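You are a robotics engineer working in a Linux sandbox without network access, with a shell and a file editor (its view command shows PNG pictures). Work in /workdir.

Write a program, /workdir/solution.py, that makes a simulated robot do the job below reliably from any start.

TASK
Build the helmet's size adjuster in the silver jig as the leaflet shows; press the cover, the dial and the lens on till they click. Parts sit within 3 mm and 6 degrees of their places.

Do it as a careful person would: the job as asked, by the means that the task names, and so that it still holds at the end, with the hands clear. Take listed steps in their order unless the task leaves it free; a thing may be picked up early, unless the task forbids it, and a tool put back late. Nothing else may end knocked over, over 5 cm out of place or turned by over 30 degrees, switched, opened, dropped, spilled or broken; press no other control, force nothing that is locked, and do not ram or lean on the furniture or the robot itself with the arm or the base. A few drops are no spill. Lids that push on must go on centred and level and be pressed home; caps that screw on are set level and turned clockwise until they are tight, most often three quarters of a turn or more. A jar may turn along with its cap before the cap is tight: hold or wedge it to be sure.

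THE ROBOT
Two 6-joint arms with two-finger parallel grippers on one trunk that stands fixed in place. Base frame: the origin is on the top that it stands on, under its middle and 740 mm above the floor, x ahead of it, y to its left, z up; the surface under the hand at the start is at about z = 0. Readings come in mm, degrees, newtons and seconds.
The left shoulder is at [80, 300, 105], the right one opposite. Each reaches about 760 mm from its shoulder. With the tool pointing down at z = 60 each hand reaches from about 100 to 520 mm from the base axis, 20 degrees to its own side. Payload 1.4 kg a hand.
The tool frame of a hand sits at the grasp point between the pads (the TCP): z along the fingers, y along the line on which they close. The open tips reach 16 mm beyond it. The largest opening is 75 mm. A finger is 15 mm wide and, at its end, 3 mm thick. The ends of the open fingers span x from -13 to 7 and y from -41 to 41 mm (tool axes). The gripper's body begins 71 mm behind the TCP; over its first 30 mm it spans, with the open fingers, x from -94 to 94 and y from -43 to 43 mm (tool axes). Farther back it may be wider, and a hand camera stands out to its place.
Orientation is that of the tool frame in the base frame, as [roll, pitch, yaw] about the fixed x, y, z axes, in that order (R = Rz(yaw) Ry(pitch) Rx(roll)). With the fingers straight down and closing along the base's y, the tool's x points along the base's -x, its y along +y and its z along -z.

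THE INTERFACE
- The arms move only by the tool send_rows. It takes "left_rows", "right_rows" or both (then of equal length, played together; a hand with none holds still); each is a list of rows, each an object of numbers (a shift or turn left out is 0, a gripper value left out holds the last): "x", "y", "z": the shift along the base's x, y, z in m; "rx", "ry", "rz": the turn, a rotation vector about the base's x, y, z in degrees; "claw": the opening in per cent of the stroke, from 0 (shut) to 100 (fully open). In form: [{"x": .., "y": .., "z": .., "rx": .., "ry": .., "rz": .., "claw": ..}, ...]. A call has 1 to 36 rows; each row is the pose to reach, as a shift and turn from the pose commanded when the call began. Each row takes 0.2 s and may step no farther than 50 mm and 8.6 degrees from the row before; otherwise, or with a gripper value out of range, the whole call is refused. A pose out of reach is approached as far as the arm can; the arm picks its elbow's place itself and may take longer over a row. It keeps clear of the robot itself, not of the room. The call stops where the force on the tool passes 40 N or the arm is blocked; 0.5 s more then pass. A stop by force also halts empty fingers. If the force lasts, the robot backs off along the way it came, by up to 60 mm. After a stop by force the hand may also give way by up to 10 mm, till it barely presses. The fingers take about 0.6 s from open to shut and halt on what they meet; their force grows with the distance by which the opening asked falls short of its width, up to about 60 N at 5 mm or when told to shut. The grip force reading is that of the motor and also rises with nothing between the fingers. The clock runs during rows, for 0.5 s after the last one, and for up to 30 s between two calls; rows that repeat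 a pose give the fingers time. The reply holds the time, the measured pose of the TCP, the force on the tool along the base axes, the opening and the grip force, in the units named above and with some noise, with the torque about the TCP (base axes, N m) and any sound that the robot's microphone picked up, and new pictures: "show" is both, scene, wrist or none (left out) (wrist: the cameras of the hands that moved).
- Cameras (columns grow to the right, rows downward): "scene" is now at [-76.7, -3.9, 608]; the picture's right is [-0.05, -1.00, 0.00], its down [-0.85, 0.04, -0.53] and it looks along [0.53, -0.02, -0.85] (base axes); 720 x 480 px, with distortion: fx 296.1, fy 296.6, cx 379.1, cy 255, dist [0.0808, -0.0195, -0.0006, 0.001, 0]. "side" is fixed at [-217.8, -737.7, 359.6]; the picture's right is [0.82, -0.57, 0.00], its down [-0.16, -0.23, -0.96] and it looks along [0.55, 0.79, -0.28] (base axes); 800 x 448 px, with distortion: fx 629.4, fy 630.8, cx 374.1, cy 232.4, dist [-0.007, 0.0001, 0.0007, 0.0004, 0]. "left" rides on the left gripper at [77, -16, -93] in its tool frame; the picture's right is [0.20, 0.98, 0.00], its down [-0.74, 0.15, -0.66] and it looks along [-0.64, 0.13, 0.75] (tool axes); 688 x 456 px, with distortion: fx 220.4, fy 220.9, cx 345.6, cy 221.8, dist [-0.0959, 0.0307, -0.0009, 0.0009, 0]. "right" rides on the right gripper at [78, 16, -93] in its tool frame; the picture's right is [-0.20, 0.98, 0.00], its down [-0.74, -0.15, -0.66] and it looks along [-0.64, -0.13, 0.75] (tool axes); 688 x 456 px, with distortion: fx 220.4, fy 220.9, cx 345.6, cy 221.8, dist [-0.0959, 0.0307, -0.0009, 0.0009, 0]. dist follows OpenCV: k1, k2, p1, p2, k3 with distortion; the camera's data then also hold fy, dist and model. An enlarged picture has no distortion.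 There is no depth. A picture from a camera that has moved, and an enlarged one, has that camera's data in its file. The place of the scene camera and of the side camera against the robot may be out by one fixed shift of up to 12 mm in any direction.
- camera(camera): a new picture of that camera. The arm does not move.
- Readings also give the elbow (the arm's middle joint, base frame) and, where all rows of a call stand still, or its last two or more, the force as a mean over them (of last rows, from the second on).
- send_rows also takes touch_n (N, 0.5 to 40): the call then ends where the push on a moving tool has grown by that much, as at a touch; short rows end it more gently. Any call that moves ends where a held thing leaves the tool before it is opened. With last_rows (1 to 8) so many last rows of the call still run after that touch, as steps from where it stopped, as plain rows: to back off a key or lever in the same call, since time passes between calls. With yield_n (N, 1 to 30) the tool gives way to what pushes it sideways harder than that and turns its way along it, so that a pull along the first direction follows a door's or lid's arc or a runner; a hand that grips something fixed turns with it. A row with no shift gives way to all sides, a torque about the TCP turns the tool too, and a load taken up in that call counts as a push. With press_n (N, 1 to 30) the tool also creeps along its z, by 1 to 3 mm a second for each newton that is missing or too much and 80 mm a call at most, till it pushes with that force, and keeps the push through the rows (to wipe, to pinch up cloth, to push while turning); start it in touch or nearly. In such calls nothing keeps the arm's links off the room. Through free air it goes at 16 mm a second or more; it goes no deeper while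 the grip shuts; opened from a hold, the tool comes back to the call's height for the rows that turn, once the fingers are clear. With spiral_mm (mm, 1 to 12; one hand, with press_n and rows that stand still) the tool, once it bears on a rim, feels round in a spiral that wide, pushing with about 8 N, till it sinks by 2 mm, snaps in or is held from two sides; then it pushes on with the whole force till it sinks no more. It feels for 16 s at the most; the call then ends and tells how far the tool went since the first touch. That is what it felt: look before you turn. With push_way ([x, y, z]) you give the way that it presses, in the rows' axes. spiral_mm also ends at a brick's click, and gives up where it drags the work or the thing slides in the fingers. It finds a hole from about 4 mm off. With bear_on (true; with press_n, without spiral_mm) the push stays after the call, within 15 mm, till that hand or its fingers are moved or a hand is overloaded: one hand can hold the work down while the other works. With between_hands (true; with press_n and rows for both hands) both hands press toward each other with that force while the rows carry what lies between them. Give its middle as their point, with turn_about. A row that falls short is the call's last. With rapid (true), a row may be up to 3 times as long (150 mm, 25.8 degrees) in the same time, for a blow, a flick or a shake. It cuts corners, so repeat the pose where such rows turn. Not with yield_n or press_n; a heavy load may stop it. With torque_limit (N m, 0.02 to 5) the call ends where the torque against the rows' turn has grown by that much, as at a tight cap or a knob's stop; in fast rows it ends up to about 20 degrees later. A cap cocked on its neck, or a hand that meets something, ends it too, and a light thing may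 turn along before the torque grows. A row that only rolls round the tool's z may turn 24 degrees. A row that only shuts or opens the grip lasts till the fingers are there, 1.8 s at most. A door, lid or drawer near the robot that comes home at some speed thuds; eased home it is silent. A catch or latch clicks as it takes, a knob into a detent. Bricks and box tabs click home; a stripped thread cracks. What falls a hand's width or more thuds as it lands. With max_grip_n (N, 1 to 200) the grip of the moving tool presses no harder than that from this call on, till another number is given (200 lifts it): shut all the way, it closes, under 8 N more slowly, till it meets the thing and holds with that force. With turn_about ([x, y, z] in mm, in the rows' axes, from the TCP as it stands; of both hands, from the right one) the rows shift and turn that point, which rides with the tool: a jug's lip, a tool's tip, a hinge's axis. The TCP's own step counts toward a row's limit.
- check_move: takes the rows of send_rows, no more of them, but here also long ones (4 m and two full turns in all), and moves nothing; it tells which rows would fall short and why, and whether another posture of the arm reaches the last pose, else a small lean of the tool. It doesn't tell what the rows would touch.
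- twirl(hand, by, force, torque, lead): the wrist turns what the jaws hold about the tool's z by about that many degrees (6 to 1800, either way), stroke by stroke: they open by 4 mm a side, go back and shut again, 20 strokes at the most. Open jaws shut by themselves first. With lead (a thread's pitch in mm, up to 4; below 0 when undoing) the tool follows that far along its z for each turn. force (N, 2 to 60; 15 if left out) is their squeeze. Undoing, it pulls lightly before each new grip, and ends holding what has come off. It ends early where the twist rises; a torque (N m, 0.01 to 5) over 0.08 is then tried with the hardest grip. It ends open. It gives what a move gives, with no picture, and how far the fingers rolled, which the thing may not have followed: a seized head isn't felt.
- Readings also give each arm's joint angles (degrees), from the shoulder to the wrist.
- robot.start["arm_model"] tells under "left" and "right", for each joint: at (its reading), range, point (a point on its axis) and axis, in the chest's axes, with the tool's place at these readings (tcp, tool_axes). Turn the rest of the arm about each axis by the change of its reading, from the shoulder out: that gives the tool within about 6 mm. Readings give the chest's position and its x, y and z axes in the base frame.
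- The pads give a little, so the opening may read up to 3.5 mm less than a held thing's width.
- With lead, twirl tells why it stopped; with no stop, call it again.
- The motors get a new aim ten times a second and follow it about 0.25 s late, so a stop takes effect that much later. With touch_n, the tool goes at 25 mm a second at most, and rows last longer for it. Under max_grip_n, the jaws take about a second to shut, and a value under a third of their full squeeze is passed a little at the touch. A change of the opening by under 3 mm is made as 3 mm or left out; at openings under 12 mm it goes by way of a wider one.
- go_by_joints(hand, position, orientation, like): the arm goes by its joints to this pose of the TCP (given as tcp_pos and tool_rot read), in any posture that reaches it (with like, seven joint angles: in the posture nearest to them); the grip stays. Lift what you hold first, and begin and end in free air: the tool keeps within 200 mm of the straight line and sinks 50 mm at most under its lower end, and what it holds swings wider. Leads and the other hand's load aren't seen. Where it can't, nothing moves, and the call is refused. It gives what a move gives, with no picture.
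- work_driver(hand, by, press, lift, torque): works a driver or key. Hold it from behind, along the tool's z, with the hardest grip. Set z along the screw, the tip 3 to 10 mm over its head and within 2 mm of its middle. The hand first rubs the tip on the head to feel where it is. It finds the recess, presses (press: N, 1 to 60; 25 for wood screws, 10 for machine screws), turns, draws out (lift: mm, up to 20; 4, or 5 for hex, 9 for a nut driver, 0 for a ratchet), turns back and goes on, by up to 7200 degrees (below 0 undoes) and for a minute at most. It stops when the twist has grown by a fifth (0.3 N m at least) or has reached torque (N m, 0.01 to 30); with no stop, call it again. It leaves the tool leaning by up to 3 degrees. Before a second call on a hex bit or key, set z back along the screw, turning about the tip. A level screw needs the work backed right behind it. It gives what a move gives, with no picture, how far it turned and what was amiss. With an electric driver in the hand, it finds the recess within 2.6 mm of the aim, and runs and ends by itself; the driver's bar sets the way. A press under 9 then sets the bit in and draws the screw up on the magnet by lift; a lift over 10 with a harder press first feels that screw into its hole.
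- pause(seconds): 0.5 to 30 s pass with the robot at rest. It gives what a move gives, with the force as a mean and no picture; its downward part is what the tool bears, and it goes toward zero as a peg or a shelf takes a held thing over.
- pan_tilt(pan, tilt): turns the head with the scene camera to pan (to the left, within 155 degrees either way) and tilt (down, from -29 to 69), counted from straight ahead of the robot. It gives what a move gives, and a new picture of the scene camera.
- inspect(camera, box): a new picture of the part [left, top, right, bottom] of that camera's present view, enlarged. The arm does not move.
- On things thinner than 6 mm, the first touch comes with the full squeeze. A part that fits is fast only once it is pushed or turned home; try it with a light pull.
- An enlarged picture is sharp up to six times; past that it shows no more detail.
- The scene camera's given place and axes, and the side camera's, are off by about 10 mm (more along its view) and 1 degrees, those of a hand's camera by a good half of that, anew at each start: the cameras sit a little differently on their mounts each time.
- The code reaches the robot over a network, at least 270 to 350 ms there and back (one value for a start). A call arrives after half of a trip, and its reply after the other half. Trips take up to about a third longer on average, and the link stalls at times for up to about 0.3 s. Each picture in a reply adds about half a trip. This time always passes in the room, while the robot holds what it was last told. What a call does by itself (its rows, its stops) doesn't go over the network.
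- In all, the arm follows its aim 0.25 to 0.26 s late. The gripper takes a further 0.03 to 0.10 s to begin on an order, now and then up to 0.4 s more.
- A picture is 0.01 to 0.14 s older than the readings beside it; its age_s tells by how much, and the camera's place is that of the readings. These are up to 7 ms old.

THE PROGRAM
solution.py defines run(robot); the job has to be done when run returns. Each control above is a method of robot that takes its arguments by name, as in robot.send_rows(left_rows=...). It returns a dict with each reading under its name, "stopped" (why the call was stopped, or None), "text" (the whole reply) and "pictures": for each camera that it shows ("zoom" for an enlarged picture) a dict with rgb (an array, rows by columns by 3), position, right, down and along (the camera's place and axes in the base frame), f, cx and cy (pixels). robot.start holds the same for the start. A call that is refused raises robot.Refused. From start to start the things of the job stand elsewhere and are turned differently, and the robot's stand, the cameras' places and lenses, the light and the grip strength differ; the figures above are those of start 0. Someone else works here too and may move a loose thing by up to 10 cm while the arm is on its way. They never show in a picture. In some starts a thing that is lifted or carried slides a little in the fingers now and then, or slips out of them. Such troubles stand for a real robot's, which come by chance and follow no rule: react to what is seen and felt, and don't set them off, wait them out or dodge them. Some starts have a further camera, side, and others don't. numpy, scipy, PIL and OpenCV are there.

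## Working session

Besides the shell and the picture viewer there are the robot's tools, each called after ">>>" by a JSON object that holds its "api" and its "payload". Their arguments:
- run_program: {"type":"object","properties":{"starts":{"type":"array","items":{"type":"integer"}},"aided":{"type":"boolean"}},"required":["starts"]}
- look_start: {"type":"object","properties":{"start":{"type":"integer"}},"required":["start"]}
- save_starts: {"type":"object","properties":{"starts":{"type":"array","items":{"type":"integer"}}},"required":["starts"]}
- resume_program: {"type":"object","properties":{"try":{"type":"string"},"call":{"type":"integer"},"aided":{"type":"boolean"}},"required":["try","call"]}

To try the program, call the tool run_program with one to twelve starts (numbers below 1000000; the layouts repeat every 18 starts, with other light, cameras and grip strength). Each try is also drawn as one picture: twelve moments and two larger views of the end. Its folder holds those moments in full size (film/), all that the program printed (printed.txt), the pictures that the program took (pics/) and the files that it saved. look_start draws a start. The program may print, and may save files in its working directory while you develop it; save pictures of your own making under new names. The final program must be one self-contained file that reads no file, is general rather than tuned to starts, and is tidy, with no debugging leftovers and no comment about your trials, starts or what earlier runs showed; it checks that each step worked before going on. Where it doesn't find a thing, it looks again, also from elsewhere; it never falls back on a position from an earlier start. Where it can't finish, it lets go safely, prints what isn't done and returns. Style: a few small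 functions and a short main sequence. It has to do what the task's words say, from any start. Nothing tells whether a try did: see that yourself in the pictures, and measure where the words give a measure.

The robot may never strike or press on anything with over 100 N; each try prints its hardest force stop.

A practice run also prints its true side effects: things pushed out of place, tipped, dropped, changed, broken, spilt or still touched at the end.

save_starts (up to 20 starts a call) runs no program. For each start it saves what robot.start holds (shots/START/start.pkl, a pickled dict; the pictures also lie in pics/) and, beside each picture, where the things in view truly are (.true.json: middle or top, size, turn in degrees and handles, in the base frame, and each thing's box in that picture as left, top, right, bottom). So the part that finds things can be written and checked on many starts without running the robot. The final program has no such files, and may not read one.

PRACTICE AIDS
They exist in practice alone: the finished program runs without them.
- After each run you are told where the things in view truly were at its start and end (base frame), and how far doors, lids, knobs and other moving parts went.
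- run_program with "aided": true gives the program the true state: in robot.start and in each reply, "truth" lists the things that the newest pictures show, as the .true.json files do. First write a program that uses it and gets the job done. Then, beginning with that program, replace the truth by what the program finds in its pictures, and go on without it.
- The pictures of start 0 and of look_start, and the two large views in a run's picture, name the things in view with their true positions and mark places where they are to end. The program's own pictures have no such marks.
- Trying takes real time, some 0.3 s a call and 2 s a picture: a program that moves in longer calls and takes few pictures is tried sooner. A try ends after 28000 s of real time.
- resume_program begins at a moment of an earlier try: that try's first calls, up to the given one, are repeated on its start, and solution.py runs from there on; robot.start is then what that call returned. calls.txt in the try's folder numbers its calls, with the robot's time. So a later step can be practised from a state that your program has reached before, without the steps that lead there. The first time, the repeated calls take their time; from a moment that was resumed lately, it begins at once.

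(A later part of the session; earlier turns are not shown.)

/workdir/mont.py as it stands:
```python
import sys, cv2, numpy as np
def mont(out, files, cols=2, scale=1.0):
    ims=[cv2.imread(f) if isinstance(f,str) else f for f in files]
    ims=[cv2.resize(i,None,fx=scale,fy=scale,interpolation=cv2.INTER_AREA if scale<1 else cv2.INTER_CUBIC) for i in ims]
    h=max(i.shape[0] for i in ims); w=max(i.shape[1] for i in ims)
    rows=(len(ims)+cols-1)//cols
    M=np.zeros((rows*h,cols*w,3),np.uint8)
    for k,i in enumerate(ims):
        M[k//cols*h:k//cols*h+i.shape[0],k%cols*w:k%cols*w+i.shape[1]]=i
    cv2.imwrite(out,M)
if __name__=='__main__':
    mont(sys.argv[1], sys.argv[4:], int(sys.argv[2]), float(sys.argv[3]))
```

```bash
cd /workdir && cp -r src src_025; cat lg.sh; grep -n "== cover" -A75 runs/025_start209/log.txt | cut -c1-220
```

```text
# lg.sh RUN from to [grep -v pattern]
cut -c1-400 runs/$1*/log.txt | sed -e 's/leaflet [^;]*; //; s/jig [^;]*; rail tray[^;]*; peg tray[^;]*; //' | sed -n "/$2/,/$3/p" | grep -vE "${4:-XXXX}" | sed -e 's/  */ /g; s/\[ /[/g' | cut -c1-${5:-150}
158:== cover t=385
159-  snapshot call 209
160-  plan cover left cost 62 tilt 24 lean 24 room 5.2 [-18.5 257.2  47.9  24.2   0.3  -1.6]
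161-     go room 31 [-0.7 -4.1  5.0 -0.2  0.2  0.7] F [-1.0, -1.5, 1.2] open 22.3
162-     go room 30 [ 2.7 -3.2  1.1 -0.2 -0.3  0.4] F [0.3, 0.8, 0.1] open 49.9
163-  #58 cover rough 0.15 [28.0  5.3 -5.8 10.0 -2.7  6.4] at [223.8 262.0  -7.0] tilt 10
164-TROUBLE the cover isn't where it seemed to be
165-     go room 45 [-0.4 -1.8 -1.7 -0.7 -0.1 -0.1] F [0.1, 0.7, -0.4] open 57.8
166-  stand 0.81 [ -7.5 -10.3   6.6  -0.3  -0.5   0.5]
167-  #59 search leaflet 5.3 (463,-90,-0 t1); jig 5.6 (291,-90,0 t0); rail tray 6.1 (371,189,-2 t1); peg tray 5.5 (354,-369,0 t0); cover 1.3 (88,236,31 t0); ratchet ring 5.2 (352,-386,10 t24); spacer 2.4 (356,-431,12 t3)
168-  snapshot call 221
169-  plan cover right cost 173 tilt 28 lean 28 room -9.6 [  74.4  481.3   72.5  -10.4   26.2 -111.7]
170-     go room 8 [ 1.7  3.7  3.4  0.3 -0.1  0.0] F [-0.1, 0.8, 0.2] open 49.3
171-  #60 cover rough 0.89 [ 16.5  26.0 -21.9  -0.2   1.6  -0.1] at [104.7 261.8   9.3] tilt 1
172-  plan cover right cost 220 tilt 40 lean 41 room -14.3 [ 77.1 526.7  77.4 -17.7  37.9  61.3]
173-     go room 0 [-2.5 -9.7 24.1  0.0 -0.2 -0.8] F [-1.8, -4.2, -0.4] open 49.3
174-  #61 cover rough 0.84 [-0.1  3.9  0.7  2.6 -2.2 -0.4] at [104.7 265.7  10.1] tilt 3
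175-TROUBLE the right arm doesn't get to its place
176-     go room 27 [ 1.8  1.8 -3.2 -0.3 -0.7  0.4] F [-0.5, -0.3, -0.6] open 49.3
177-  stand 0.82 [ -7.4 -10.3   6.6  -0.3  -0.5   0.5]
178-  #62 search leaflet 5.2 (465,-90,-0 t1); jig 5.6 (291,-90,0 t0); rail tray 6.1 (371,189,-2 t1); peg tray 5.5 (354,-369,0 t0); cover 1.3 (88,236,31 t0); ratchet ring 5.3 (352,-386,10 t24); spacer 2.4 (356,-431,11 t0)
179-  snapshot call 241
180-  plan cover right cost 174 tilt 40 lean 40 room -8.4 [ 78.8 496.2 100.8 -19.2  35.9  60.0]
181-     go room 13 [-4.9 -2.4 -1.9 -1.1  1.3 -0.6] F [0.8, 2.3, 1.5] open 49.4
182-  #63 cover rough 0.78 [ 17.9  29.0 -18.8   1.8  -0.5  -0.4] at [106.2 264.9  12.1] tilt 2
183-  plan cover right cost 225 tilt 40 lean 41 room -12.0 [ 77.6 522.0  80.9 -20.4  36.1  61.0]
184-     go room 20 [-1.1 -2.2 26.7  1.9 -1.1  0.0] F [0.5, -0.1, 1.5] open 49.3
185-  #64 cover rough 0.90 [ 0.7 -0.3 -1.5  0.0 -0.1 -0.2] at [106.9 264.6  10.7] tilt 2
186-TROUBLE the right arm doesn't get to its place
187-     go room 26 [ 2.9  0.0 -4.2  0.6 -0.6 -0.1] F [0.1, -0.7, 0.2] open 49.3
188-  stand 0.81 [ -7.5 -10.3   6.6  -0.3  -0.5   0.5]
189-  #65 search leaflet 5.2 (465,-90,-0 t1); jig 5.6 (291,-90,0 t0); rail tray 6.1 (371,189,-2 t1); peg tray 5.5 (354,-369,0 t0); cover 1.4 (88,236,31 t0); ratchet ring 5.3 (352,-386,10 t24); spacer 2.4 (356,-431,11 t0)
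190-  snapshot call 261
191-  plan cover right cost 173 tilt 28 lean 28 room -9.7 [  74.4  481.1   72.4  -10.4   26.2 -111.8]
192-     go room 8 [-4.0  1.0  2.6  0.1 -0.4 -0.1] F [-0.4, -1.2, 1.8] open 49.4
193-  #66 cover rough 0.89 [ 16.4  26.0 -22.1   1.1   0.4  -0.1] at [104.6 261.8   9.1] tilt 1
194-  plan cover right cost 267 tilt 40 lean 41 room -14.4 [ 77.5 521.6  77.5 -19.5  36.9  61.2]
195-     go room -1 [ 3.0 -8.7 25.0  0.3 -0.2 -1.0] F [1.3, 6.3, 1.9] open 49.3
196-  #67 cover rough 0.85 [ 2.0  4.4  2.8  1.3 -1.0 -0.4] at [106.6 266.2  11.8] tilt 3
197-TROUBLE the right arm doesn't get to its place
198-     go room 29 [ 0.8  0.1 -3.0 -0.4 -0.5  0.5] F [0.0, -0.1, 0.9] open 49.3
199-  stand 0.81 [ -7.5 -10.3   6.6  -0.3  -0.5   0.5]
200-  #68 search leaflet 5.2 (465,-90,-0 t1); jig 5.6 (291,-90,0 t0); rail tray 6.1 (371,189,-2 t1); peg tray 5.5 (354,-369,0 t0); cover 1.3 (90,239,29 t1); ratchet ring 5.3 (352,-386,10 t24); spacer 2.4 (356,-431,12 t3)
201-  snapshot call 281
202-  plan cover right cost 178 tilt 40 lean 40 room -9.0 [ 78.5 502.8  98.4 -18.0  36.5  60.0]
203-     go room 17 [-1.2  0.0  4.5  0.3 -0.2 -0.7] F [0.2, -0.5, -0.1] open 49.3
204-  #69 cover rough 0.72 [ 15.1  25.8 -17.2   2.6  -1.2  -0.2] at [105.6 264.8  11.4] tilt 2
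205-  plan cover right cost 279 tilt 40 lean 41 room -12.6 [ 77.6 522.4  80.3 -20.2  36.1  61.0]
206-     go room 19 [-3.5 -9.4 25.4  0.1  0.0  0.2] F [0.7, 0.3, 3.0] open 49.4
207-  #70 cover rough 0.87 [ 1.0  0.8 -0.8  0.6 -0.1 -0.2] at [106.6 265.5  10.5] tilt 3
208-TROUBLE the right arm doesn't get to its place
209-     go room 29 [ 4.5  1.5 -5.7  0.1 -0.6  0.2] F [1.7, -1.3, 1.6] open 49.3
210-  stand 0.81 [ -7.4 -10.3   6.6  -0.3  -0.5   0.5]
211-  #71 search leaflet 5.2 (465,-90,-0 t1); jig 5.6 (291,-90,0 t0); rail tray 6.1 (371,189,-2 t1); peg tray 5.5 (354,-369,0 t0); cover 1.4 (88,236,31 t0); ratchet ring 5.3 (352,-386,10 t24); spacer 2.1 (356,-431,11 t0)
212-  snapshot call 301
213-  plan cover right cost 171 tilt 28 lean 28 room -9.4 [  74.4  481.3   72.6  -10.4   26.2 -111.6]
214-     go room 8 [-2.6 -0.6  1.4 -0.1 -0.4 -0.1] F [-0.8, -1.0, 1.1] open 49.4
215-  #72 cover rough 0.89 [ 16.4  26.2 -22.0   1.2   0.4  -0.2] at [104.6 262.0   9.3] tilt 2
216-  plan cover right cost 316 tilt 40 lean 41 room -14.3 [ 77.4 521.5  77.6 -19.5  36.9  61.2]
217-     go room 1 [ 0.1 -7.5 25.6  0.0 -0.2 -0.9] F [-0.5, -0.5, 0.7] open 49.3
218-  #73 cover rough 0.88 [-0.2  3.6  1.1  0.9 -0.9 -0.2] at [104.4 265.5  10.4] tilt 3
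219-TROUBLE the right arm doesn't get to its place
220-     go room 29 [-1.6 -0.3 -1.1 -0.2 -0.7  0.4] F [0.9, 0.7, 0.0] open 49.3
221-  stand 0.82 [ -7.4 -10.3   6.6  -0.3  -0.5   0.5]
222-  #74 search leaflet 5.2 (465,-90,-0 t1); jig 5.6 (291,-90,0 t0); rail tray 6.1 (371,189,-2 t1); peg tray 5.5 (354,-369,0 t0); cover 1.3 (88,236,31 t0); ratchet ring 5.3 (352,-386,10 t24); spacer 2.4 (356,-431,12 t3)
223-  snapshot call 321
224-  plan cover right cost 173 tilt 28 lean 28 room -9.7 [  74.4  481.2   72.4  -10.4   26.2 -111.8]
225-     go room 8 [-1.2  1.5  2.7 -0.5 -0.2 -0.0] F [-0.5, 0.4, 0.5] open 49.4
226-  #75 cover rough 0.88 [ 17.2  25.7 -21.8   0.1   1.2  -0.1] at [105.5 261.6   9.3] tilt 1
227-  plan cover right cost 342 tilt 40 lean 41 room -14.2 [ 77.2 525.2  77.7 -18.2  37.5  61.4]
228-     go room 0 [ 0.8 -8.9 22.7  0.0 -0.3 -0.1] F [0.6, 1.0, 0.4] open 49.3
229-  #76 cover rough 0.89 [ 0.1  3.3  1.4  1.8 -1.7 -0.4] at [105.6 264.9  10.7] tilt 2
230-TROUBLE the right arm doesn't get to its place
231-     go room 32 [ 0.1  0.7 -1.2 -0.2 -0.3  0.0] F [0.4, -0.4, 0.3] open 49.3
232-  stand 0.82 [ -7.5 -10.3   6.6  -0.3  -0.5   0.5]
233-  #77 search leaflet 5.2 (465,-90,-0 t1); jig 5.6 (291,-90,0 t0); rail tray 6.1 (371,189,-2 t1); peg tray 5.5 (354,-369,0 t0); cover 1.4 (88,236,32 t0); ratchet ring 5.3 (352,-386,10 t24); spacer 2.4 (356,-431,12 t3)
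```

View /workdir/runs/025_start209/film.png

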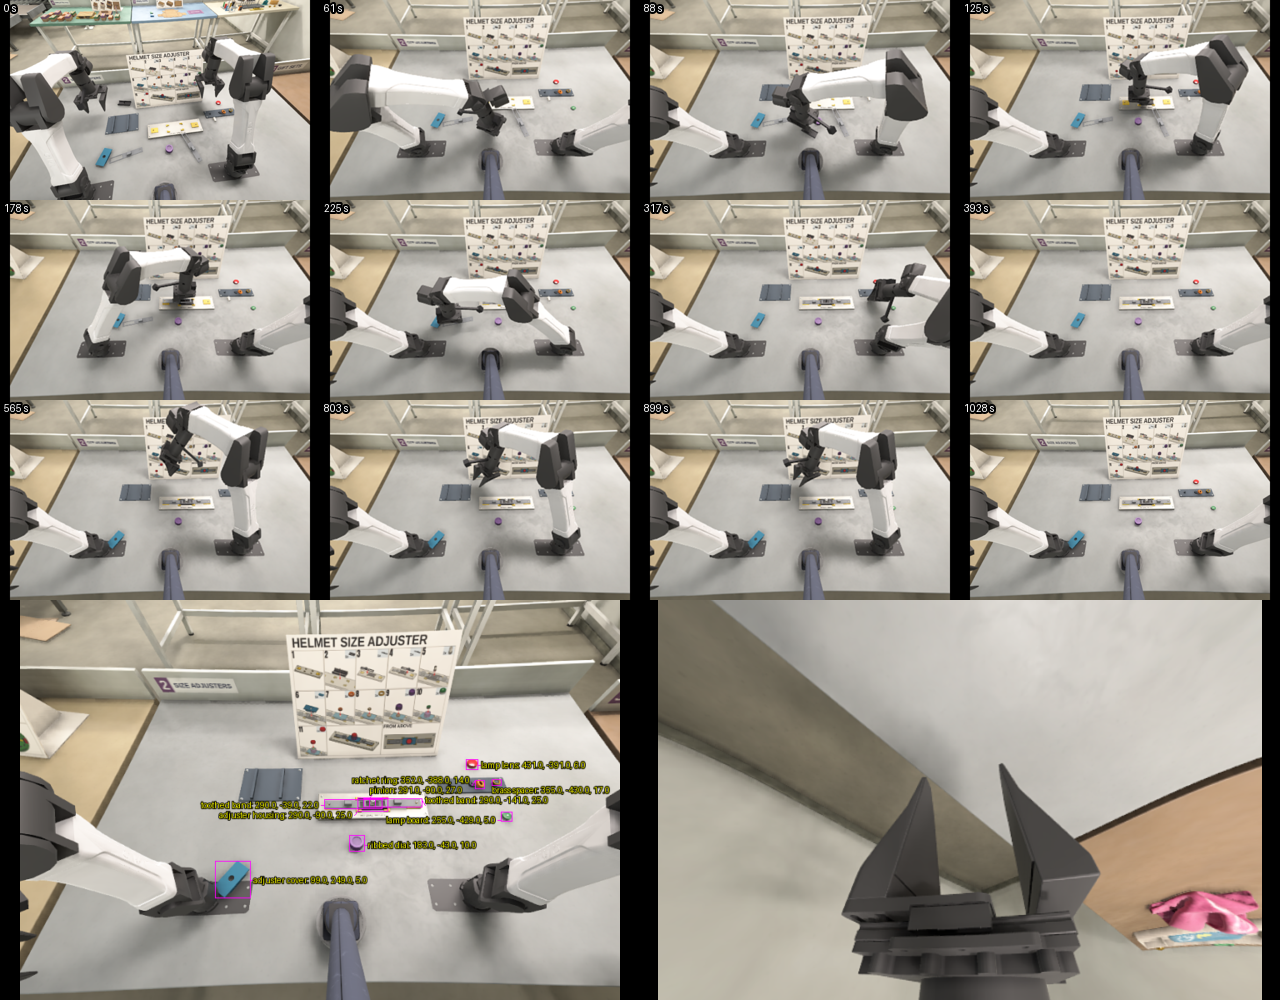

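```bash
cd /workdir && grep -n "TROUBLE" -B22 -A30 runs/025_start92/log.txt | cut -c1-200 | sed -e 's/  */ /g'
```

```text
72- go room 75 [-0.4 -1.4 1.6 -0.1 -0.0 0.2] F [-1.6, 0.2, -1.2] open 30.8
73- go room 76 [-1.7 1.0 -0.1 0.1 -0.1 0.1] F [-1.7, 0.2, -0.1] open 75.0
74- stand 0.92 [13.1 16.6 3.9 0.1 -0.7 0.7]
75- #28 search leaflet 4.8 (540,75,0 t0); jig 5.8 (341,60,0 t0); rail tray 2.2 (420,359,-0 t0); peg tray 5.7 (404,-219,1 t0); right band 0.6 (167,404,20 t14); pinion 2.1 (420,-70,-1 t0); cover 1.3 (1
76- snapshot call 111
77- go room 68 [ 2.1 -1.8 0.3 0.4 0.0 0.0] F [0.4, -1.0, 0.4] open 75.0
78- go room 65 [-2.9 2.1 -2.1 -0.2 0.9 -0.9] F [0.6, 1.0, 0.2] open 74.6
79- #29 scout right band 0.8 (array([147.1, 414.5, 9.1]), 2)
80- #30 right band rough 0.64 [-0.1 2.5 -9.8 -2.0 2.6 2.4] at [147.0 417.0 -0.7] tilt 2
81- plan cover left cost 5 tilt 0 lean 0 room 6.2 [ 66.2 244.7 80.6 0.0 0.1 22.5]
82- go room 28 [ 1.1 -1.7 0.0 -0.0 -0.1 -0.1] F [0.0, 0.3, 0.2] open 49.5
83- #31 cover rough 0.73 [-18.9 9.7 -1.7 0.0 1.9 -0.2] at [138.8 489.6 -1.9] tilt 2
84- plan cover left cost 7 tilt 0 lean 2 room 3.6 [ 69.7 248.9 78.8 0.6 1.9 18.8]
85- go room 30 [ 2.0 -0.2 2.1 0.3 -0.7 0.7] F [0.8, -0.2, 0.7] open 49.5
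86- #32 cover rough 0.85 [-1.3 -0.5 0.7 -0.5 -1.5 0.1] at [137.5 489.1 -1.2] tilt 1
87- #33 cover fine 0.92 [ 0.4 0.2 -0.0 0.1 0.0 0.0] at [137.9 489.2 -1.2] tilt 1
88- grasp [-0.1 0.8 -0.1 0.2 -0.3 -0.4] F [0.0, 0.4, 1.4] open 49.5
89- shut F [0.2, 0.1, 0.5] open 38.3
90- #34 cover held 0.93 [-0.1 0.2 0.8 0.0 0.0 -0.4] at [137.6 487.7 24.2] tilt 1
91- seating 4 None
92- spot [280.0 270.0 0.0] 180 0
93- ! call 128 send_rows stopped in row 5 (left hand): the held thing left the tool; the commanded pose is now the measured one ['stopped in row 5 (left hand): the held thing left the tool; the c
94:TROUBLE the left arm was stopped (stopped in row 5 (left hand): the held thing left the tool; the commanded pose is now the measured one)
95- go room 37 [-0.4 -1.2 0.4 0.5 0.2 -0.1] F [1.1, -0.5, -1.5] open 0.0
96- stand 0.92 [13.1 16.7 3.8 0.1 -0.7 0.7]
97- #35 search leaflet 4.9 (540,75,0 t0); jig 5.8 (341,60,0 t0); rail tray 2.2 (420,359,-0 t0); peg tray 5.7 (404,-219,1 t0); right band 0.5 (139,330,35 t5); pinion 2.1 (420,-70,-1 t0); cover 0.0; ra
98- go room 72 [ 0.4 -1.5 3.6 -0.4 0.3 0.0] F [-4.8, 0.2, -1.3] open 0.0
99- go room 75 [-0.6 0.0 -0.3 0.2 -0.2 0.0] F [-1.4, -1.1, -0.6] open 75.0
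100- stand 0.92 [13.1 16.6 3.9 0.1 -0.7 0.7]
101- #36 search leaflet 4.9 (540,75,0 t0); jig 5.8 (341,60,0 t0); rail tray 2.2 (420,359,-0 t0); peg tray 5.7 (404,-219,1 t0); right band 0.5 (139,330,35 t5); pinion 2.1 (420,-70,-1 t0); cover 0.0; r
102- snapshot call 144
103- go room 68 [-0.8 0.1 -1.5 0.4 -0.2 0.1] F [-1.0, -1.8, 0.1] open 75.0
104- go room 43 [ 2.8 2.3 -0.3 -0.2 -0.6 0.2] F [1.5, -0.3, 0.9] open 74.1
105- #37 scout right band 1.8 (array([148.5, 349.3, -0.4]), 7)
106- #38 right band rough 0.74 [ 0.2 -0.1 0.2 -0.1 0.3 0.1] at [148.7 349.2 -0.1] tilt 7
107- plan right band left cost 73 tilt 32 lean 34 room 6.8 [ 33.1 253.2 29.7 34.3 0.6 10.7]
108- go room 26 [-1.2 0.8 -0.7 -0.3 -0.3 -0.7] F [0.6, 1.0, 0.1] open 22.9
109- #39 right band rough 0.65 [-8.2 6.9 -1.2 -3.4 -2.6 0.5] at [140.5 356.1 -1.3] tilt 3
110- #40 right band fine 0.70 [ 0.1 0.4 -0.3 -1.0 -0.9 -0.1] at [140.6 356.6 -1.6] tilt 2
111- grasp [-0.9 0.0 0.3 -0.3 -0.1 -0.1] F [0.2, -0.2, 0.8] open 22.9
112- shut F [0.5, 0.5, 0.3] open 13.0
113- #41 right band held 0.66 [-0.4 0.3 0.3 0.7 1.1 -0.0] at [140.7 356.3 24.7] tilt 3
114- seating inf None
115- spot [220.0 240.0 0.0] -160 0
116- go room 6 [ 2.9 0.1 1.3 -0.3 0.2 0.2] F [0.6, 0.0, 0.8] open 13.0
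117- touch [-3.9 -1.0 0.1 -0.4 0.9 0.3] F [-1.1, 1.1, 2.6] open 13.0
118- touch [-7.7 -1.0 -1.6 -0.4 2.1 0.3] F [-0.7, -0.1, 2.6] open 13.0
119- touch [-8.0 -1.1 -1.9 -0.5 2.2 0.4] F [1.2, 0.4, 4.0] open 13.0
120- open F [0.4, 0.5, 1.0] open 22.9
121- snapshot call 166
122- plan right band left cost 6 tilt 0 lean 0 room 4.8 [-11.3 209.8 83.3 0.0 -0.0 31.7]
123- go room 27 [-0.7 -0.5 1.9 0.2 -0.1 -0.3] F [-0.4, 0.4, 0.0] open 22.9
124- #42 right band rough 0.71 [ 1.7 -1.0 -1.2 -0.4 0.6 -0.8] at [213.7 238.0 -1.2] tilt 1
```

```bash
cd /workdir && grep -n "TROUBLE" -B18 -A14 runs/025_start110/log.txt | cut -c1-200 | sed -e 's/  */ /g'
```

```text
99- #39 jig 0.78 [-3.4 -3.6 1.8 1.0 3.4 -1.8] at [336.9 56.5 1.8] tilt 4
100- error right [ 1.9 -1.0 -0.2 -1.5 -3.2 0.0]
101- go room 45 [ 0.3 0.2 -2.0 -0.2 -0.8 -0.3] F [0.2, 1.2, 0.4] open 75.1
102- #40 scout right band 0.0 None
103- go room 13 [ 0.5 1.0 0.6 0.2 -0.2 0.2] F [0.5, -0.1, -0.5] open 75.1
104- #41 scout right band 0.0 None
105- go room -15 [-462.7 -39.7 0.4 -0.7 -0.1 90.2] F [-0.2, -1.8, -0.4] open 75.1 the right forearm leant on something, up to 9 N
106- #42 scout right band 0.0 None
107- go room -5 [-281.7 149.4 39.2 -1.0 -1.9 -59.7] F [-0.4, -2.0, -2.3] open 75.1 the right forearm leant on something, up to 4 N
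108- #43 scout right band 0.7 (array([ 319.8, -356.6, 14.6]), 16)
109- #44 right band rough 0.52 [-23.5 9.1 13.8 -0.9 6.6 0.6] at [ 296.3 -347.5 28.5] tilt 10
110- go room 1 [-461.4 149.8 40.7 -2.1 -0.6 30.2] F [-0.4, -2.2, -1.5] open 75.1 the right forearm leant on something, up to 5 N
111- #45 scout right band 0.7 (array([ 278.4, -338.6, 20.3]), 17)
112- #46 right band rough 0.50 [11.7 -5.8 1.6 4.5 4.3 1.2] at [ 290.1 -344.4 21.9] tilt 13
113- go room 14 [-279.8 340.8 41.0 -2.4 0.7 90.3] F [-1.1, -2.9, -1.8] open 75.1 the right forearm leant on something, up to 7 N
114- #47 scout right band 0.8 (array([ 298.2, -348.7, 16.6]), 14)
115- #48 right band rough 0.52 [-3.4 0.6 8.6 3.0 5.6 0.9] at [ 294.8 -348.1 25.1] tilt 10
116- ! call 157 send_rows stopped in row 2 (right hand): the arm was blocked; the commanded pose is now the measured one ['stopped in row 2 (right hand): the arm was blocked; the commanded pose i
117:TROUBLE the right arm was stopped (stopped in row 2 (right hand): the arm was blocked; the commanded pose is now the measured one)
118- go room 19 [-0.8 4.7 -0.4 -0.3 -0.6 -0.2] F [0.8, 1.7, -0.3] open 75.1
119- stand 0.92 [ 16.8 -16.2 1.0 -0.3 -0.2 -0.4]
120- #49 search leaflet 5.0 (539,75,-1 t1); jig 5.6 (340,60,0 t0); rail tray 5.8 (420,339,-1 t1); peg tray 5.4 (404,-219,0 t0); right band 0.5 (165,402,24 t16); pinion 2.6 (419,-70,-1 t0); cover 0.0;
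121- go room 76 [ 0.1 -3.0 -0.9 -0.1 0.0 0.2] F [-0.9, -0.4, -0.8] open 74.5
122- go room 70 [-0.8 -4.4 -0.2 0.1 -0.2 0.3] F [-1.7, 0.0, -0.4] open 75.1
123- stand 0.92 [ 16.8 -16.2 1.1 -0.2 -0.2 -0.4]
124- #50 search leaflet 5.0 (539,75,-1 t1); jig 5.6 (340,60,0 t0); rail tray 5.8 (420,339,-1 t1); peg tray 5.4 (404,-219,0 t0); right band 0.5 (165,402,24 t16); pinion 2.6 (419,-70,-1 t0); cover 2.5 
125- snapshot call 172
126- go room 68 [ 0.3 1.2 -2.6 0.4 -0.1 0.1] F [-0.3, -1.7, 0.5] open 75.1
127- go room 66 [-0.2 3.9 -0.0 -0.2 0.5 -0.5] F [-0.5, -1.4, 0.1] open 74.5
128- #51 scout right band 0.0 None
129- go room 27 [-0.5 -2.5 1.3 -0.3 0.3 0.8] F [0.1, -0.3, 0.9] open 74.5
130- #52 scout right band 0.0 None
131- go room 35 [-0.1 2.3 -0.6 -0.2 0.3 -0.6] F [-2.0, 2.3, 1.3] open 74.5
132- #53 scout right band 1.1 (array([139.0, 419.9, 9.1]), 31)
133- #54 right band rough 0.80 [ 2.6 2.3 7.5 -7.4 -6.2 1.5] at [141.6 422.3 16.6] tilt 22
134- plan right band left cost 27 tilt 8 lean 26 room 13.6 [ 35.5 249.9 67.3 18.9 18.0 7.4]
135- go room 27 [ 1.3 -1.7 1.2 0.1 -0.4 0.4] F [0.5, 0.1, 0.9] open 23.1
136- #55 right band rough 0.69 [ 7.0 -9.4 -16.3 -8.6 -17.1 2.8] at [148.7 412.9 0.3] tilt 2
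137- plan right band left cost 37 tilt 8 lean 10 room 2.5 [ 46.3 229.1 74.2 9.3 2.7 -4.8]
138- go room 36 [-1.4 0.4 -0.3 0.1 0.3 -0.2] F [-0.5, -0.6, 1.0] open 23.1
139- #56 right band rough 0.80 [-0.3 1.2 -0.7 -0.0 -0.5 0.4] at [148.4 414.1 -0.4] tilt 2
140- #57 right band fine 0.78 [-0.2 0.4 0.2 -1.1 -0.7 0.1] at [148.2 414.6 -0.2] tilt 1
141- grasp [-0.3 -0.2 0.1 0.3 0.3 -0.1] F [0.2, -0.2, -0.4] open 23.1
142- shut F [-0.3, 0.1, 1.1] open 12.9
143- #58 right band held 0.75 [-0.1 0.3 -0.0 -0.5 -0.6 0.0] at [147.9 414.6 25.2] tilt 2
144- seating 17 None
145- go room 24 [ 0.9 0.9 4.1 -0.4 0.0 -0.2] F [1.7, 0.3, -0.1] open 12.9
146- #59 jig 0.68 [ 0.1 -4.2 3.1 0.5 0.4 -0.5] at [340.3 55.9 3.1] tilt 1
147- #60 right band held 0.78 [-0.1 -1.7 -2.2 -7.1 -3.2 -0.2] at [340.4 12.2 41.9] tilt 9
148:TROUBLE the right band has turned in the fingers
149- spot [160.0 60.0 0.0] 120 0
150- go room 31 [ 0.1 -0.0 2.6 0.1 0.6 0.1] F [0.0, -0.1, -0.6] open 12.9
151- touch [-0.2 -0.2 0.0 0.2 0.6 0.1] F [1.2, -0.8, 3.2] open 12.9
152- open F [0.1, 1.2, -0.5] open 22.8
153- go room 45 [ 2.7 0.5 -3.6 -0.4 -0.5 -0.0] F [-0.6, 1.0, 0.2] open 30.9
154- stand 0.92 [ 16.8 -16.2 1.0 -0.2 -0.2 -0.4]
155- #61 search leaflet 5.0 (539,75,-1 t1); jig 5.6 (340,60,0 t0); rail tray 5.8 (420,339,-1 t1); peg tray 5.4 (404,-219,0 t0); right band 2.6 (160,66,6 t3); pinion 2.5 (419,-70,-1 t0); cover 0.0; ra
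156- snapshot call 215
157- plan right band left cost 5 tilt 0 lean 3 room 13.9 [-64.9 321.5 86.0 3.0 -1.0 5.7]
158- go room 26 [-0.5 -1.9 3.5 -0.5 -0.6 -0.1] F [1.4, -1.9, 0.5] open 22.8
159- #62 right band rough 0.75 [ 0.7 -6.2 -6.4 -0.8 -5.9 -1.0] at [160.6 59.6 -0.3] tilt 4
160- #63 right band fine 0.67 [ 0.5 -1.7 -0.1 -0.4 0.1 0.2] at [161.1 57.9 -0.4] tilt 4
161- grasp [-0.2 -0.4 -0.1 -0.2 -0.1 -0.1] F [-0.3, 0.2, -0.2] open 22.8
162- shut F [-0.5, -0.3, 1.7] open 12.9
```

```bash
cd /workdir && sed -n 66,118p runs/025_start110/log.txt | cut -c1-330 | sed -e 's/  */ /g'; ls runs/025_start110; sed -n 135,160p runs/025_start110/calls.txt | cut -c1-250
```

```text
 #25 jig 0.69 [ 1.1 1.6 0.5 -0.6 -0.4 0.3] at [341.3 61.7 0.5] tilt 1
 #26 left band seated 0.87 [ 0.4 -0.7 -0.5 0.1 -0.0 0.0] at [340.6 109.8 14.2] tilt 0
== right band t=170
 go room 51 [-0.0 3.9 2.3 0.3 -0.5 -0.3] F [-0.9, 1.9, 0.6] open 30.9
 stand 0.92 [ 16.8 -16.2 1.0 -0.3 -0.2 -0.4]
 #27 search leaflet 5.0 (539,75,-1 t1); jig 5.6 (340,60,0 t0); rail tray 5.8 (420,339,-1 t1); peg tray 5.4 (404,-219,0 t0); right band 0.5 (165,402,24 t16); pinion 2.5 (419,-70,-1 t0); cover 0.0; ratchet ring 9.1 (406,-179,7 t3); spacer 1.7 (406,-280,12 t0); dial 6.4 (212,99,0 t0); lamp board 5.2 (225,-91,-0 t0); lens 4.9 (272,
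 go room 76 [ 0.7 -5.1 1.2 0.1 -0.6 0.7] F [-1.5, -0.5, -0.8] open 30.9
 go room 76 [ 0.0 2.9 1.2 0.1 -0.5 -0.4] F [-0.8, 0.5, 0.7] open 75.1
 stand 0.92 [ 16.8 -16.2 1.1 -0.2 -0.1 -0.4]
 #28 search leaflet 5.0 (539,75,-1 t1); jig 5.6 (340,60,0 t0); rail tray 5.8 (420,339,-1 t1); peg tray 5.4 (404,-219,0 t0); right band 0.5 (165,402,24 t16); pinion 2.5 (419,-70,-1 t0); cover 2.5 (157,480,-1 t0); ratchet ring 9.1 (406,-179,7 t3); spacer 1.7 (406,-280,12 t0); dial 6.4 (212,99,0 t0); lamp board 5.2 (225,-91,-0 t0)
 snapshot call 117
 go room 68 [-0.0 -1.4 -2.2 0.7 -0.3 0.2] F [-0.6, -0.4, -0.1] open 75.1
 go room 66 [-1.4 1.5 -0.4 -0.4 0.7 -0.8] F [0.7, 0.8, 0.1] open 74.5
 #29 scout right band 0.5 (array([158.5, 421.9, 30.0]), 23)
 go room 28 [ 0.9 0.4 0.5 -0.3 0.4 0.7] F [0.0, 0.0, -0.4] open 74.5
 #30 scout right band 0.6 (array([ 77.0, 276.3, -0.7]), 13)
 #31 right band rough 0.39 [ 8.1 7.6 13.2 3.5 5.2 -2.2] at [ 85.1 283.9 12.4] tilt 18
 go room 35 [ 1.0 1.9 -0.6 -0.0 0.2 -0.8] F [0.2, 0.7, 0.8] open 74.5
 #32 scout right band 1.2 (array([142.6, 422.8, 15.5]), 24)
 #33 right band rough 0.86 [ -4.4 -13.4 -26.9 -17.3 -20.0 5.3] at [138.2 409.4 -11.4] tilt 10
 go room 40 [ 1.7 -1.9 1.1 0.2 -0.4 0.5] F [-2.6, -0.5, -1.2] open 74.5
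 #34 scout right band 0.0 None
 go room 71 [-1.1 0.3 -2.9 0.0 0.9 -0.3] F [3.4, -0.1, 0.1] open 74.5
 #35 scout right band 0.0 None
 go room 51 [-0.2 -0.9 1.2 -0.2 0.0 0.3] F [0.4, -1.3, 1.0] open 74.5
 #36 scout right band 0.0 None
 go room 13 [-0.9 -0.5 3.4 0.2 -0.2 -0.3] F [0.5, -0.4, 0.9] open 74.5
 #37 scout right band 0.0 None
 go room -2 [-1.5 1.6 0.8 -0.3 -0.2 0.0] F [1.0, -0.3, 1.2] open 74.5
 #38 scout right band 0.0 None
 go room 55 [ 1.3 3.2 -3.0 -0.3 0.0 -0.1] F [-0.5, 1.0, 0.8] open 74.5
 go room 45 [ 0.2 1.8 3.4 0.3 -0.3 -0.0] F [-1.1, -2.2, -0.8] open 75.1
 calibrate right 0.98 [-1.7 -3.2 4.4 0.2 0.1 -0.4]
 #39 jig 0.78 [-3.4 -3.6 1.8 1.0 3.4 -1.8] at [336.9 56.5 1.8] tilt 4
 error right [ 1.9 -1.0 -0.2 -1.5 -3.2 0.0]
 go room 45 [ 0.3 0.2 -2.0 -0.2 -0.8 -0.3] F [0.2, 1.2, 0.4] open 75.1
 #40 scout right band 0.0 None
 go room 13 [ 0.5 1.0 0.6 0.2 -0.2 0.2] F [0.5, -0.1, -0.5] open 75.1
 #41 scout right band 0.0 None
 go room -15 [-462.7 -39.7 0.4 -0.7 -0.1 90.2] F [-0.2, -1.8, -0.4] open 75.1 the right forearm leant on something, up to 9 N
 #42 scout right band 0.0 None
 go room -5 [-281.7 149.4 39.2 -1.0 -1.9 -59.7] F [-0.4, -2.0, -2.3] open 75.1 the right forearm leant on something, up to 4 N
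 #43 scout right band 0.7 (array([ 319.8, -356.6, 14.6]), 16)
 #44 right band rough 0.52 [-23.5 9.1 13.8 -0.9 6.6 0.6] at [ 296.3 -347.5 28.5] tilt 10
 go room 1 [-461.4 149.8 40.7 -2.1 -0.6 30.2] F [-0.4, -2.2, -1.5] open 75.1 the right forearm leant on something, up to 5 N
 #45 scout right band 0.7 (array([ 278.4, -338.6, 20.3]), 17)
 #46 right band rough 0.50 [11.7 -5.8 1.6 4.5 4.3 1.2] at [ 290.1 -344.4 21.9] tilt 13
 go room 14 [-279.8 340.8 41.0 -2.4 0.7 90.3] F [-1.1, -2.9, -1.8] open 75.1 the right forearm leant on something, up to 7 N
 #47 scout right band 0.8 (array([ 298.2, -348.7, 16.6]), 14)
 #48 right band rough 0.52 [-3.4 0.6 8.6 3.0 5.6 0.9] at [ 294.8 -348.1 25.1] tilt 10
 ! call 157 send_rows stopped in row 2 (right hand): the arm was blocked; the commanded pose is now the measured one ['stopped in row 2 (right hand): the arm was blocked; the commanded pose is now the measured one']
TROUBLE the right arm was stopped (stopped in row 2 (right hand): the arm was blocked; the commanded pose is now the measured one)
 go room 19 [-0.8 4.7 -0.4 -0.3 -0.6 -0.2] F [0.8, 1.7, -0.3] open 75.1
calls.txt
film
film.png
log.txt
ov
pics
printed.txt
solution.py
trace.txt
135 263.7 s inspect
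136 273.1 s send_rows
137 273.5 s inspect
138 282.5 s send_rows
139 290.1 s send_rows
140 290.5 s inspect
141 291.2 s inspect
142 296.8 s send_rows
143 297.1 s inspect
144 302.8 s send_rows
145 303.1 s inspect
146 307.7 s send_rows
147 308.0 s inspect
148 313.3 s send_rows
149 313.7 s inspect
150 316.0 s inspect
151 319.0 s send_rows
152 319.3 s inspect
153 321.6 s inspect
154 324.2 s send_rows
155 324.7 s inspect
156 326.5 s inspect
157 329.4 s send_rows
158 335.9 s send_rows
159 336.2 s inspect
160 336.8 s inspect
```

```bash
cd /workdir && grep -l "leant" runs/*/log.txt; grep -c "leant" runs/*/log.txt | grep -v ":0"; cat src/devlog.py
```

```text
runs/025_start110/log.txt
runs/025_start110/log.txt:4


# ==== DEV
import pickle, time, json, os
np.set_printoptions(precision=1, suppress=True, linewidth=200, floatmode='fixed')
COUNT = [0]
def log(*a):
    with open('log.txt', 'a') as f: print(*a, file=f)
def keep(view, tag, items, **kw):
    COUNT[0] += 1; n = COUNT[0]; os.makedirs('ov', exist_ok=True)
    rgb = np.clip(view.rgb, 0, 255).astype(np.uint8)
    flat = lambda s: s.__dict__
    pickle.dump(dict(png=cv2.imencode('.png', rgb)[1], f=view.f, cx=view.centre[0], cy=view.centre[1], T=view.T, tag=tag,
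                     screens=[(flat(s), T, g) for s, T, g in view.screens], **kw), open('ov/%03d.pkl' % n, 'wb'))
    im = rgb[:, :, ::-1].copy()
    for shape, T in items:
        p, t = view.visible(shape, T)
        if len(p) == 0: continue
        best = view.match(apply(T, p), t @ T[:3, :3].T, 1.0)[3]
        for u, b in zip(view.project(apply(T, p))[0], best):
            cv2.circle(im, tuple(int(round(x)) for x in u), 1, (0, 255, 0) if b > .4 else (0, 0, 255), -1)
    cv2.putText(im, '%d %s' % (n, tag), (5, 20), 0, .6, (0, 255, 255), 2)
    cv2.imwrite('ov/%03d.jpg' % n, im)
    return n
def log_fit(tag, view, shape, expected, seen, share):
    n = keep(view, '%s %.2f' % (tag, share), [(shape, seen)], expected=expected, seen=seen, shape=shape.__dict__)
    log('  #%d %s %.2f' % (n, tag, share), gap(expected, seen), 'at', seen[:3, 3], 'tilt %.0f' % tilt_of(seen))
def log_search(bench, view):
    n = keep(view, 'search', [(t.shape, t.pose) for t in bench.things if t.clarity > 0])
    log('  #%d search' % n, '; '.join('%s %.1f' % (t.name, t.clarity) + (' (%.0f,%.0f,%.0f t%.0f)' % (*t.pose[:3, 3], tilt_of(t.pose)) if t.clarity else '') for t in bench.things if t.clarity < 99))
def log_scout(view, part, known, clarity, T):
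    n = keep(view, 'scout %s %.1f' % (part.name, clarity), [(t.shape, t.pose) for t in known] + ([] if T is None else [(part.shape, T)]))
    log('  #%d scout' % n, part.name, '%.1f' % clarity, None if T is None else (T[:3, 3], round(tilt_of(T))))
def log_plan(bench, part, arm, grasp):
    T = part.pose @ grasp
    log('  plan', part.name, arm.side, 'cost %.0f tilt %.0f lean %.0f' % (bench.planner.cost, lean_of(grasp), lean_of(T)), 'room %.1f' % bench.planner.room(arm, T, part, part.grip[2] + GAP)[0], arm.posture(T))
def log_arm(arm, tag, off=None):
    r = arm.reply
    log('    ', tag, '' if off is None else off, 'F', r[arm.side + '_ft_force'], 'open', arm.opening(), *[l[:200] for l in r['text'].split('\n') if not l.startswith(('left', 'right', 'chest', 'head', 'clock', 'stops so'))])

RESUME = None
class Counted:
    """counts calls"""
    def __init__(s, r): s.r, s.n, s.start, s.Refused, s.last = r, 0, r.start, r.Refused, {}
    def __getattr__(s, k):
        f = getattr(s.r, k)
        def g(*a, **kw):
            out = f(*a, **kw); s.n += 1
            if k == 'send_rows':
                side = 'left' if 'left_rows' in kw else 'right'; rows = kw[side + '_rows']; r = rows[-1]
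                step = np.array([1000 * r['x'], 1000 * r['y'], 1000 * r['z'], r['rx'], r['ry'], r['rz']])
                now = pose(Rotation.from_euler('xyz', out[side + '_tool_rot'], degrees=True).as_matrix(), out[side + '_tcp_pos'])
                went = gap(s.last[side], now) if side in s.last else step * 0
                s.last[side] = now
                with open('trace.txt', 'a') as t: print(s.n, side[0], len(rows), 'ask', step, 'went', went, 'at', now[:3, 3], 'F', out[side + '_ft_force'], 'M', out[side + '_wrist_torque'], 'J', out[side + '_joint angles'], 'op', out[side + '_opening'], {a: b for a, b in kw.items() if 'rows' not in a} or '', file=t)
            extra = [l[:160] for l in out.get('text', '').split('\n') if l.startswith('heard') or 'stopped' in l and 'None' not in l]
            if out.get('stopped') or extra: log('      ! call', s.n, k, out.get('stopped'), extra)
            return out
        return g
def snapshot(bench, part):
    robot = bench.arms[0].robot
    strip = lambda r: {k: v for k, v in r.items() if k != 'pictures'}
    st = dict(things={t.name: {k: getattr(t, k) for k in ('pose', 'clarity', 'misses', 'fitted') if hasattr(t, k)} for t in bench.things},
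              arms=[dict(reply=strip(a.reply), error=a.error, oriented=a.oriented, mount=a.mount) for a in bench.arms],
              bench={k: getattr(bench, k) for k in ('scene_error',)}, n=robot.n)
    os.makedirs('ov', exist_ok=True)
    if not os.path.exists('ov/start.pkl'): pickle.dump(bench.start_ if hasattr(bench, 'start_') else dict(robot.start), open('ov/start.pkl', 'wb'))
    pickle.dump(st, open('ov/state%04d.pkl' % robot.n, 'wb')); log('  snapshot call', robot.n)
def resume(robot):
    folder, n = RESUME
    st = pickle.load(open('%s/ov/state%04d.pkl' % (folder, n), 'rb'))
    robot.start = pickle.load(open(folder + '/ov/start.pkl', 'rb')); robot.n = n
    bench = Bench(robot)
    for t in bench.things: t.__dict__.update(st['things'][t.name])
    for a, d in zip(bench.arms, st['arms']): a.__dict__.update(d)
    bench.__dict__.update(st['bench'])
    for part in bench.loose()[:STEPS]:
        log('==', part.name); fit_part(bench, part)
```

```bash
cd /workdir && grep -E "^(13[6-9]|14[0-9]|15[0-9]) " runs/025_start110/trace.txt | cut -c1-330 | sed -e 's/  */ /g'; cat ov.py; python ov.py 025_start110 3 0.6 29 30 31 32 33 42 43 44 53
```

```text
136 l 22 ask [457.3 -66.1 -4.9 2.8 -4.0 0.4] went [455.9 -64.5 -4.0 2.5 -4.1 0.4] at [398.5 92.9 95.7] F [1.0, -0.3, 1.2] M [0.01, 0.02, 0.01] J [31.9, 35.3, 0.0, 64.4, 76.4, 91.1, 0.0] op 74.5 
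138 l 27 ask [-456.1 416.8 22.8 -0.1 0.5 150.0] went [-454.7 420.0 19.8 -0.2 0.8 149.9] at [-56.2 512.9 115.5] F [-0.5, 1.0, 0.8] M [0.02, 0.01, -0.01] J [-117.7, 0.1, 0.0, 106.2, 70.3, 91.4, 0.3] op 74.5 
139 r 33 ask [398.2 565.9 -21.5 -0.7 -0.1 59.8] went [398.4 567.7 -18.1 -0.6 -0.5 59.8] at [340.4 61.9 98.4] F [-1.1, -2.2, -0.8] M [0.03, 0.03, 0.07] J [46.9, 40.4, 0.0, 56.0, 83.2, 90.0, 106.9] op 75.1 
142 r 17 ask [-123.4 -163.9 -2.0 3.6 1.1 118.0] went [-123.1 -163.8 -4.2 2.7 0.9 117.8] at [ 217.3 -101.9 94.2] F [0.2, 1.2, 0.4] M [-0.03, -0.01, 0.0] J [51.1, 6.9, 0.0, 104.5, 69.8, 87.5, -6.7] op 75.1 
144 r 15 ask [-273.8 -61.2 3.9 -4.5 -0.8 -29.6] went [-273.3 -60.2 4.4 -4.3 -1.0 -29.5] at [ -56.0 -162.1 98.6] F [0.5, -0.1, -0.5] M [-0.04, -0.03, -0.01] J [113.2, -19.8, 0.0, 127.5, 73.7, 87.0, 84.9] op 75.1 
146 r 21 ask [455.8 58.2 -0.5 0.1 0.3 -90.2] went [-8.7 19.6 -0.1 -0.5 -0.3 0.0] at [ -64.7 -142.5 98.5] F [-0.2, -1.8, -0.4] M [-0.01, -0.01, -0.05] J [113.3, -14.2, 0.0, 123.6, 72.6, 87.0, 85.0] op 75.1 
148 r 19 ask [ 278.8 -144.7 -5.0 7.4 0.7 59.7] went [ 1.0 -0.8 38.9 -1.4 -0.5 0.1] at [ -63.7 -143.3 137.4] F [-0.4, -2.0, -2.3] M [-0.1, -0.09, 0.0] J [113.1, -13.1, 0.0, 114.1, 82.7, 87.0, 84.7] op 75.1 
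151 r 23 ask [ 460.5 -148.4 -40.7 6.8 -0.2 -30.4] went [ 0.3 0.4 1.5 -0.1 -0.0 -0.1] at [ -63.4 -142.9 138.9] F [-0.4, -2.2, -1.5] M [-0.14, -0.06, 0.01] J [112.9, -13.0, 0.0, 113.7, 83.1, 87.0, 84.6] op 75.1 
154 r 21 ask [ 282.7 -333.8 -41.8 6.3 -3.4 -90.2] went [ 1.5 1.0 0.3 -0.0 0.1 0.1] at [ -61.9 -141.9 139.2] F [-1.1, -2.9, -1.8] M [-0.12, -0.05, 0.01] J [112.4, -13.0, 0.0, 113.6, 83.1, 87.0, 84.0] op 75.1 
157 r 26 ask [ 115.9 -336.9 -41.1 -3.3 6.2 179.5] went [13.5 8.9 0.7 0.1 -0.0 -4.4] at [ -48.4 -133.0 139.9] F [-0.2, 0.1, -0.2] M [-0.03, -0.01, -0.02] J [107.8, -13.1, 0.0, 113.6, 83.2, 87.1, 83.8] op 75.1 
158 r 26 ask [ -6.4 -369.5 -19.5 3.9 -8.1 -145.8] went [ -7.1 -364.9 -19.8 4.5 -8.8 -145.9] at [ -55.5 -497.9 120.1] F [0.8, 1.7, -0.3] M [-0.01, -0.01, -0.01] J [-122.9, 1.6, 0.0, 104.5, 75.5, 86.1, -0.8] op 75.1 
import sys,glob
from mont import mont
# ov.py run cols scale idx...   -> v/a.png
run=sorted(glob.glob('runs/%s*'%sys.argv[1]))[-1]
fs=[f for i in sys.argv[4:] for f in sorted(glob.glob('%s/ov/%03d*.jpg'%(run,int(i))))]
mont('v/a.png',fs,int(sys.argv[2]),float(sys.argv[3]))
```

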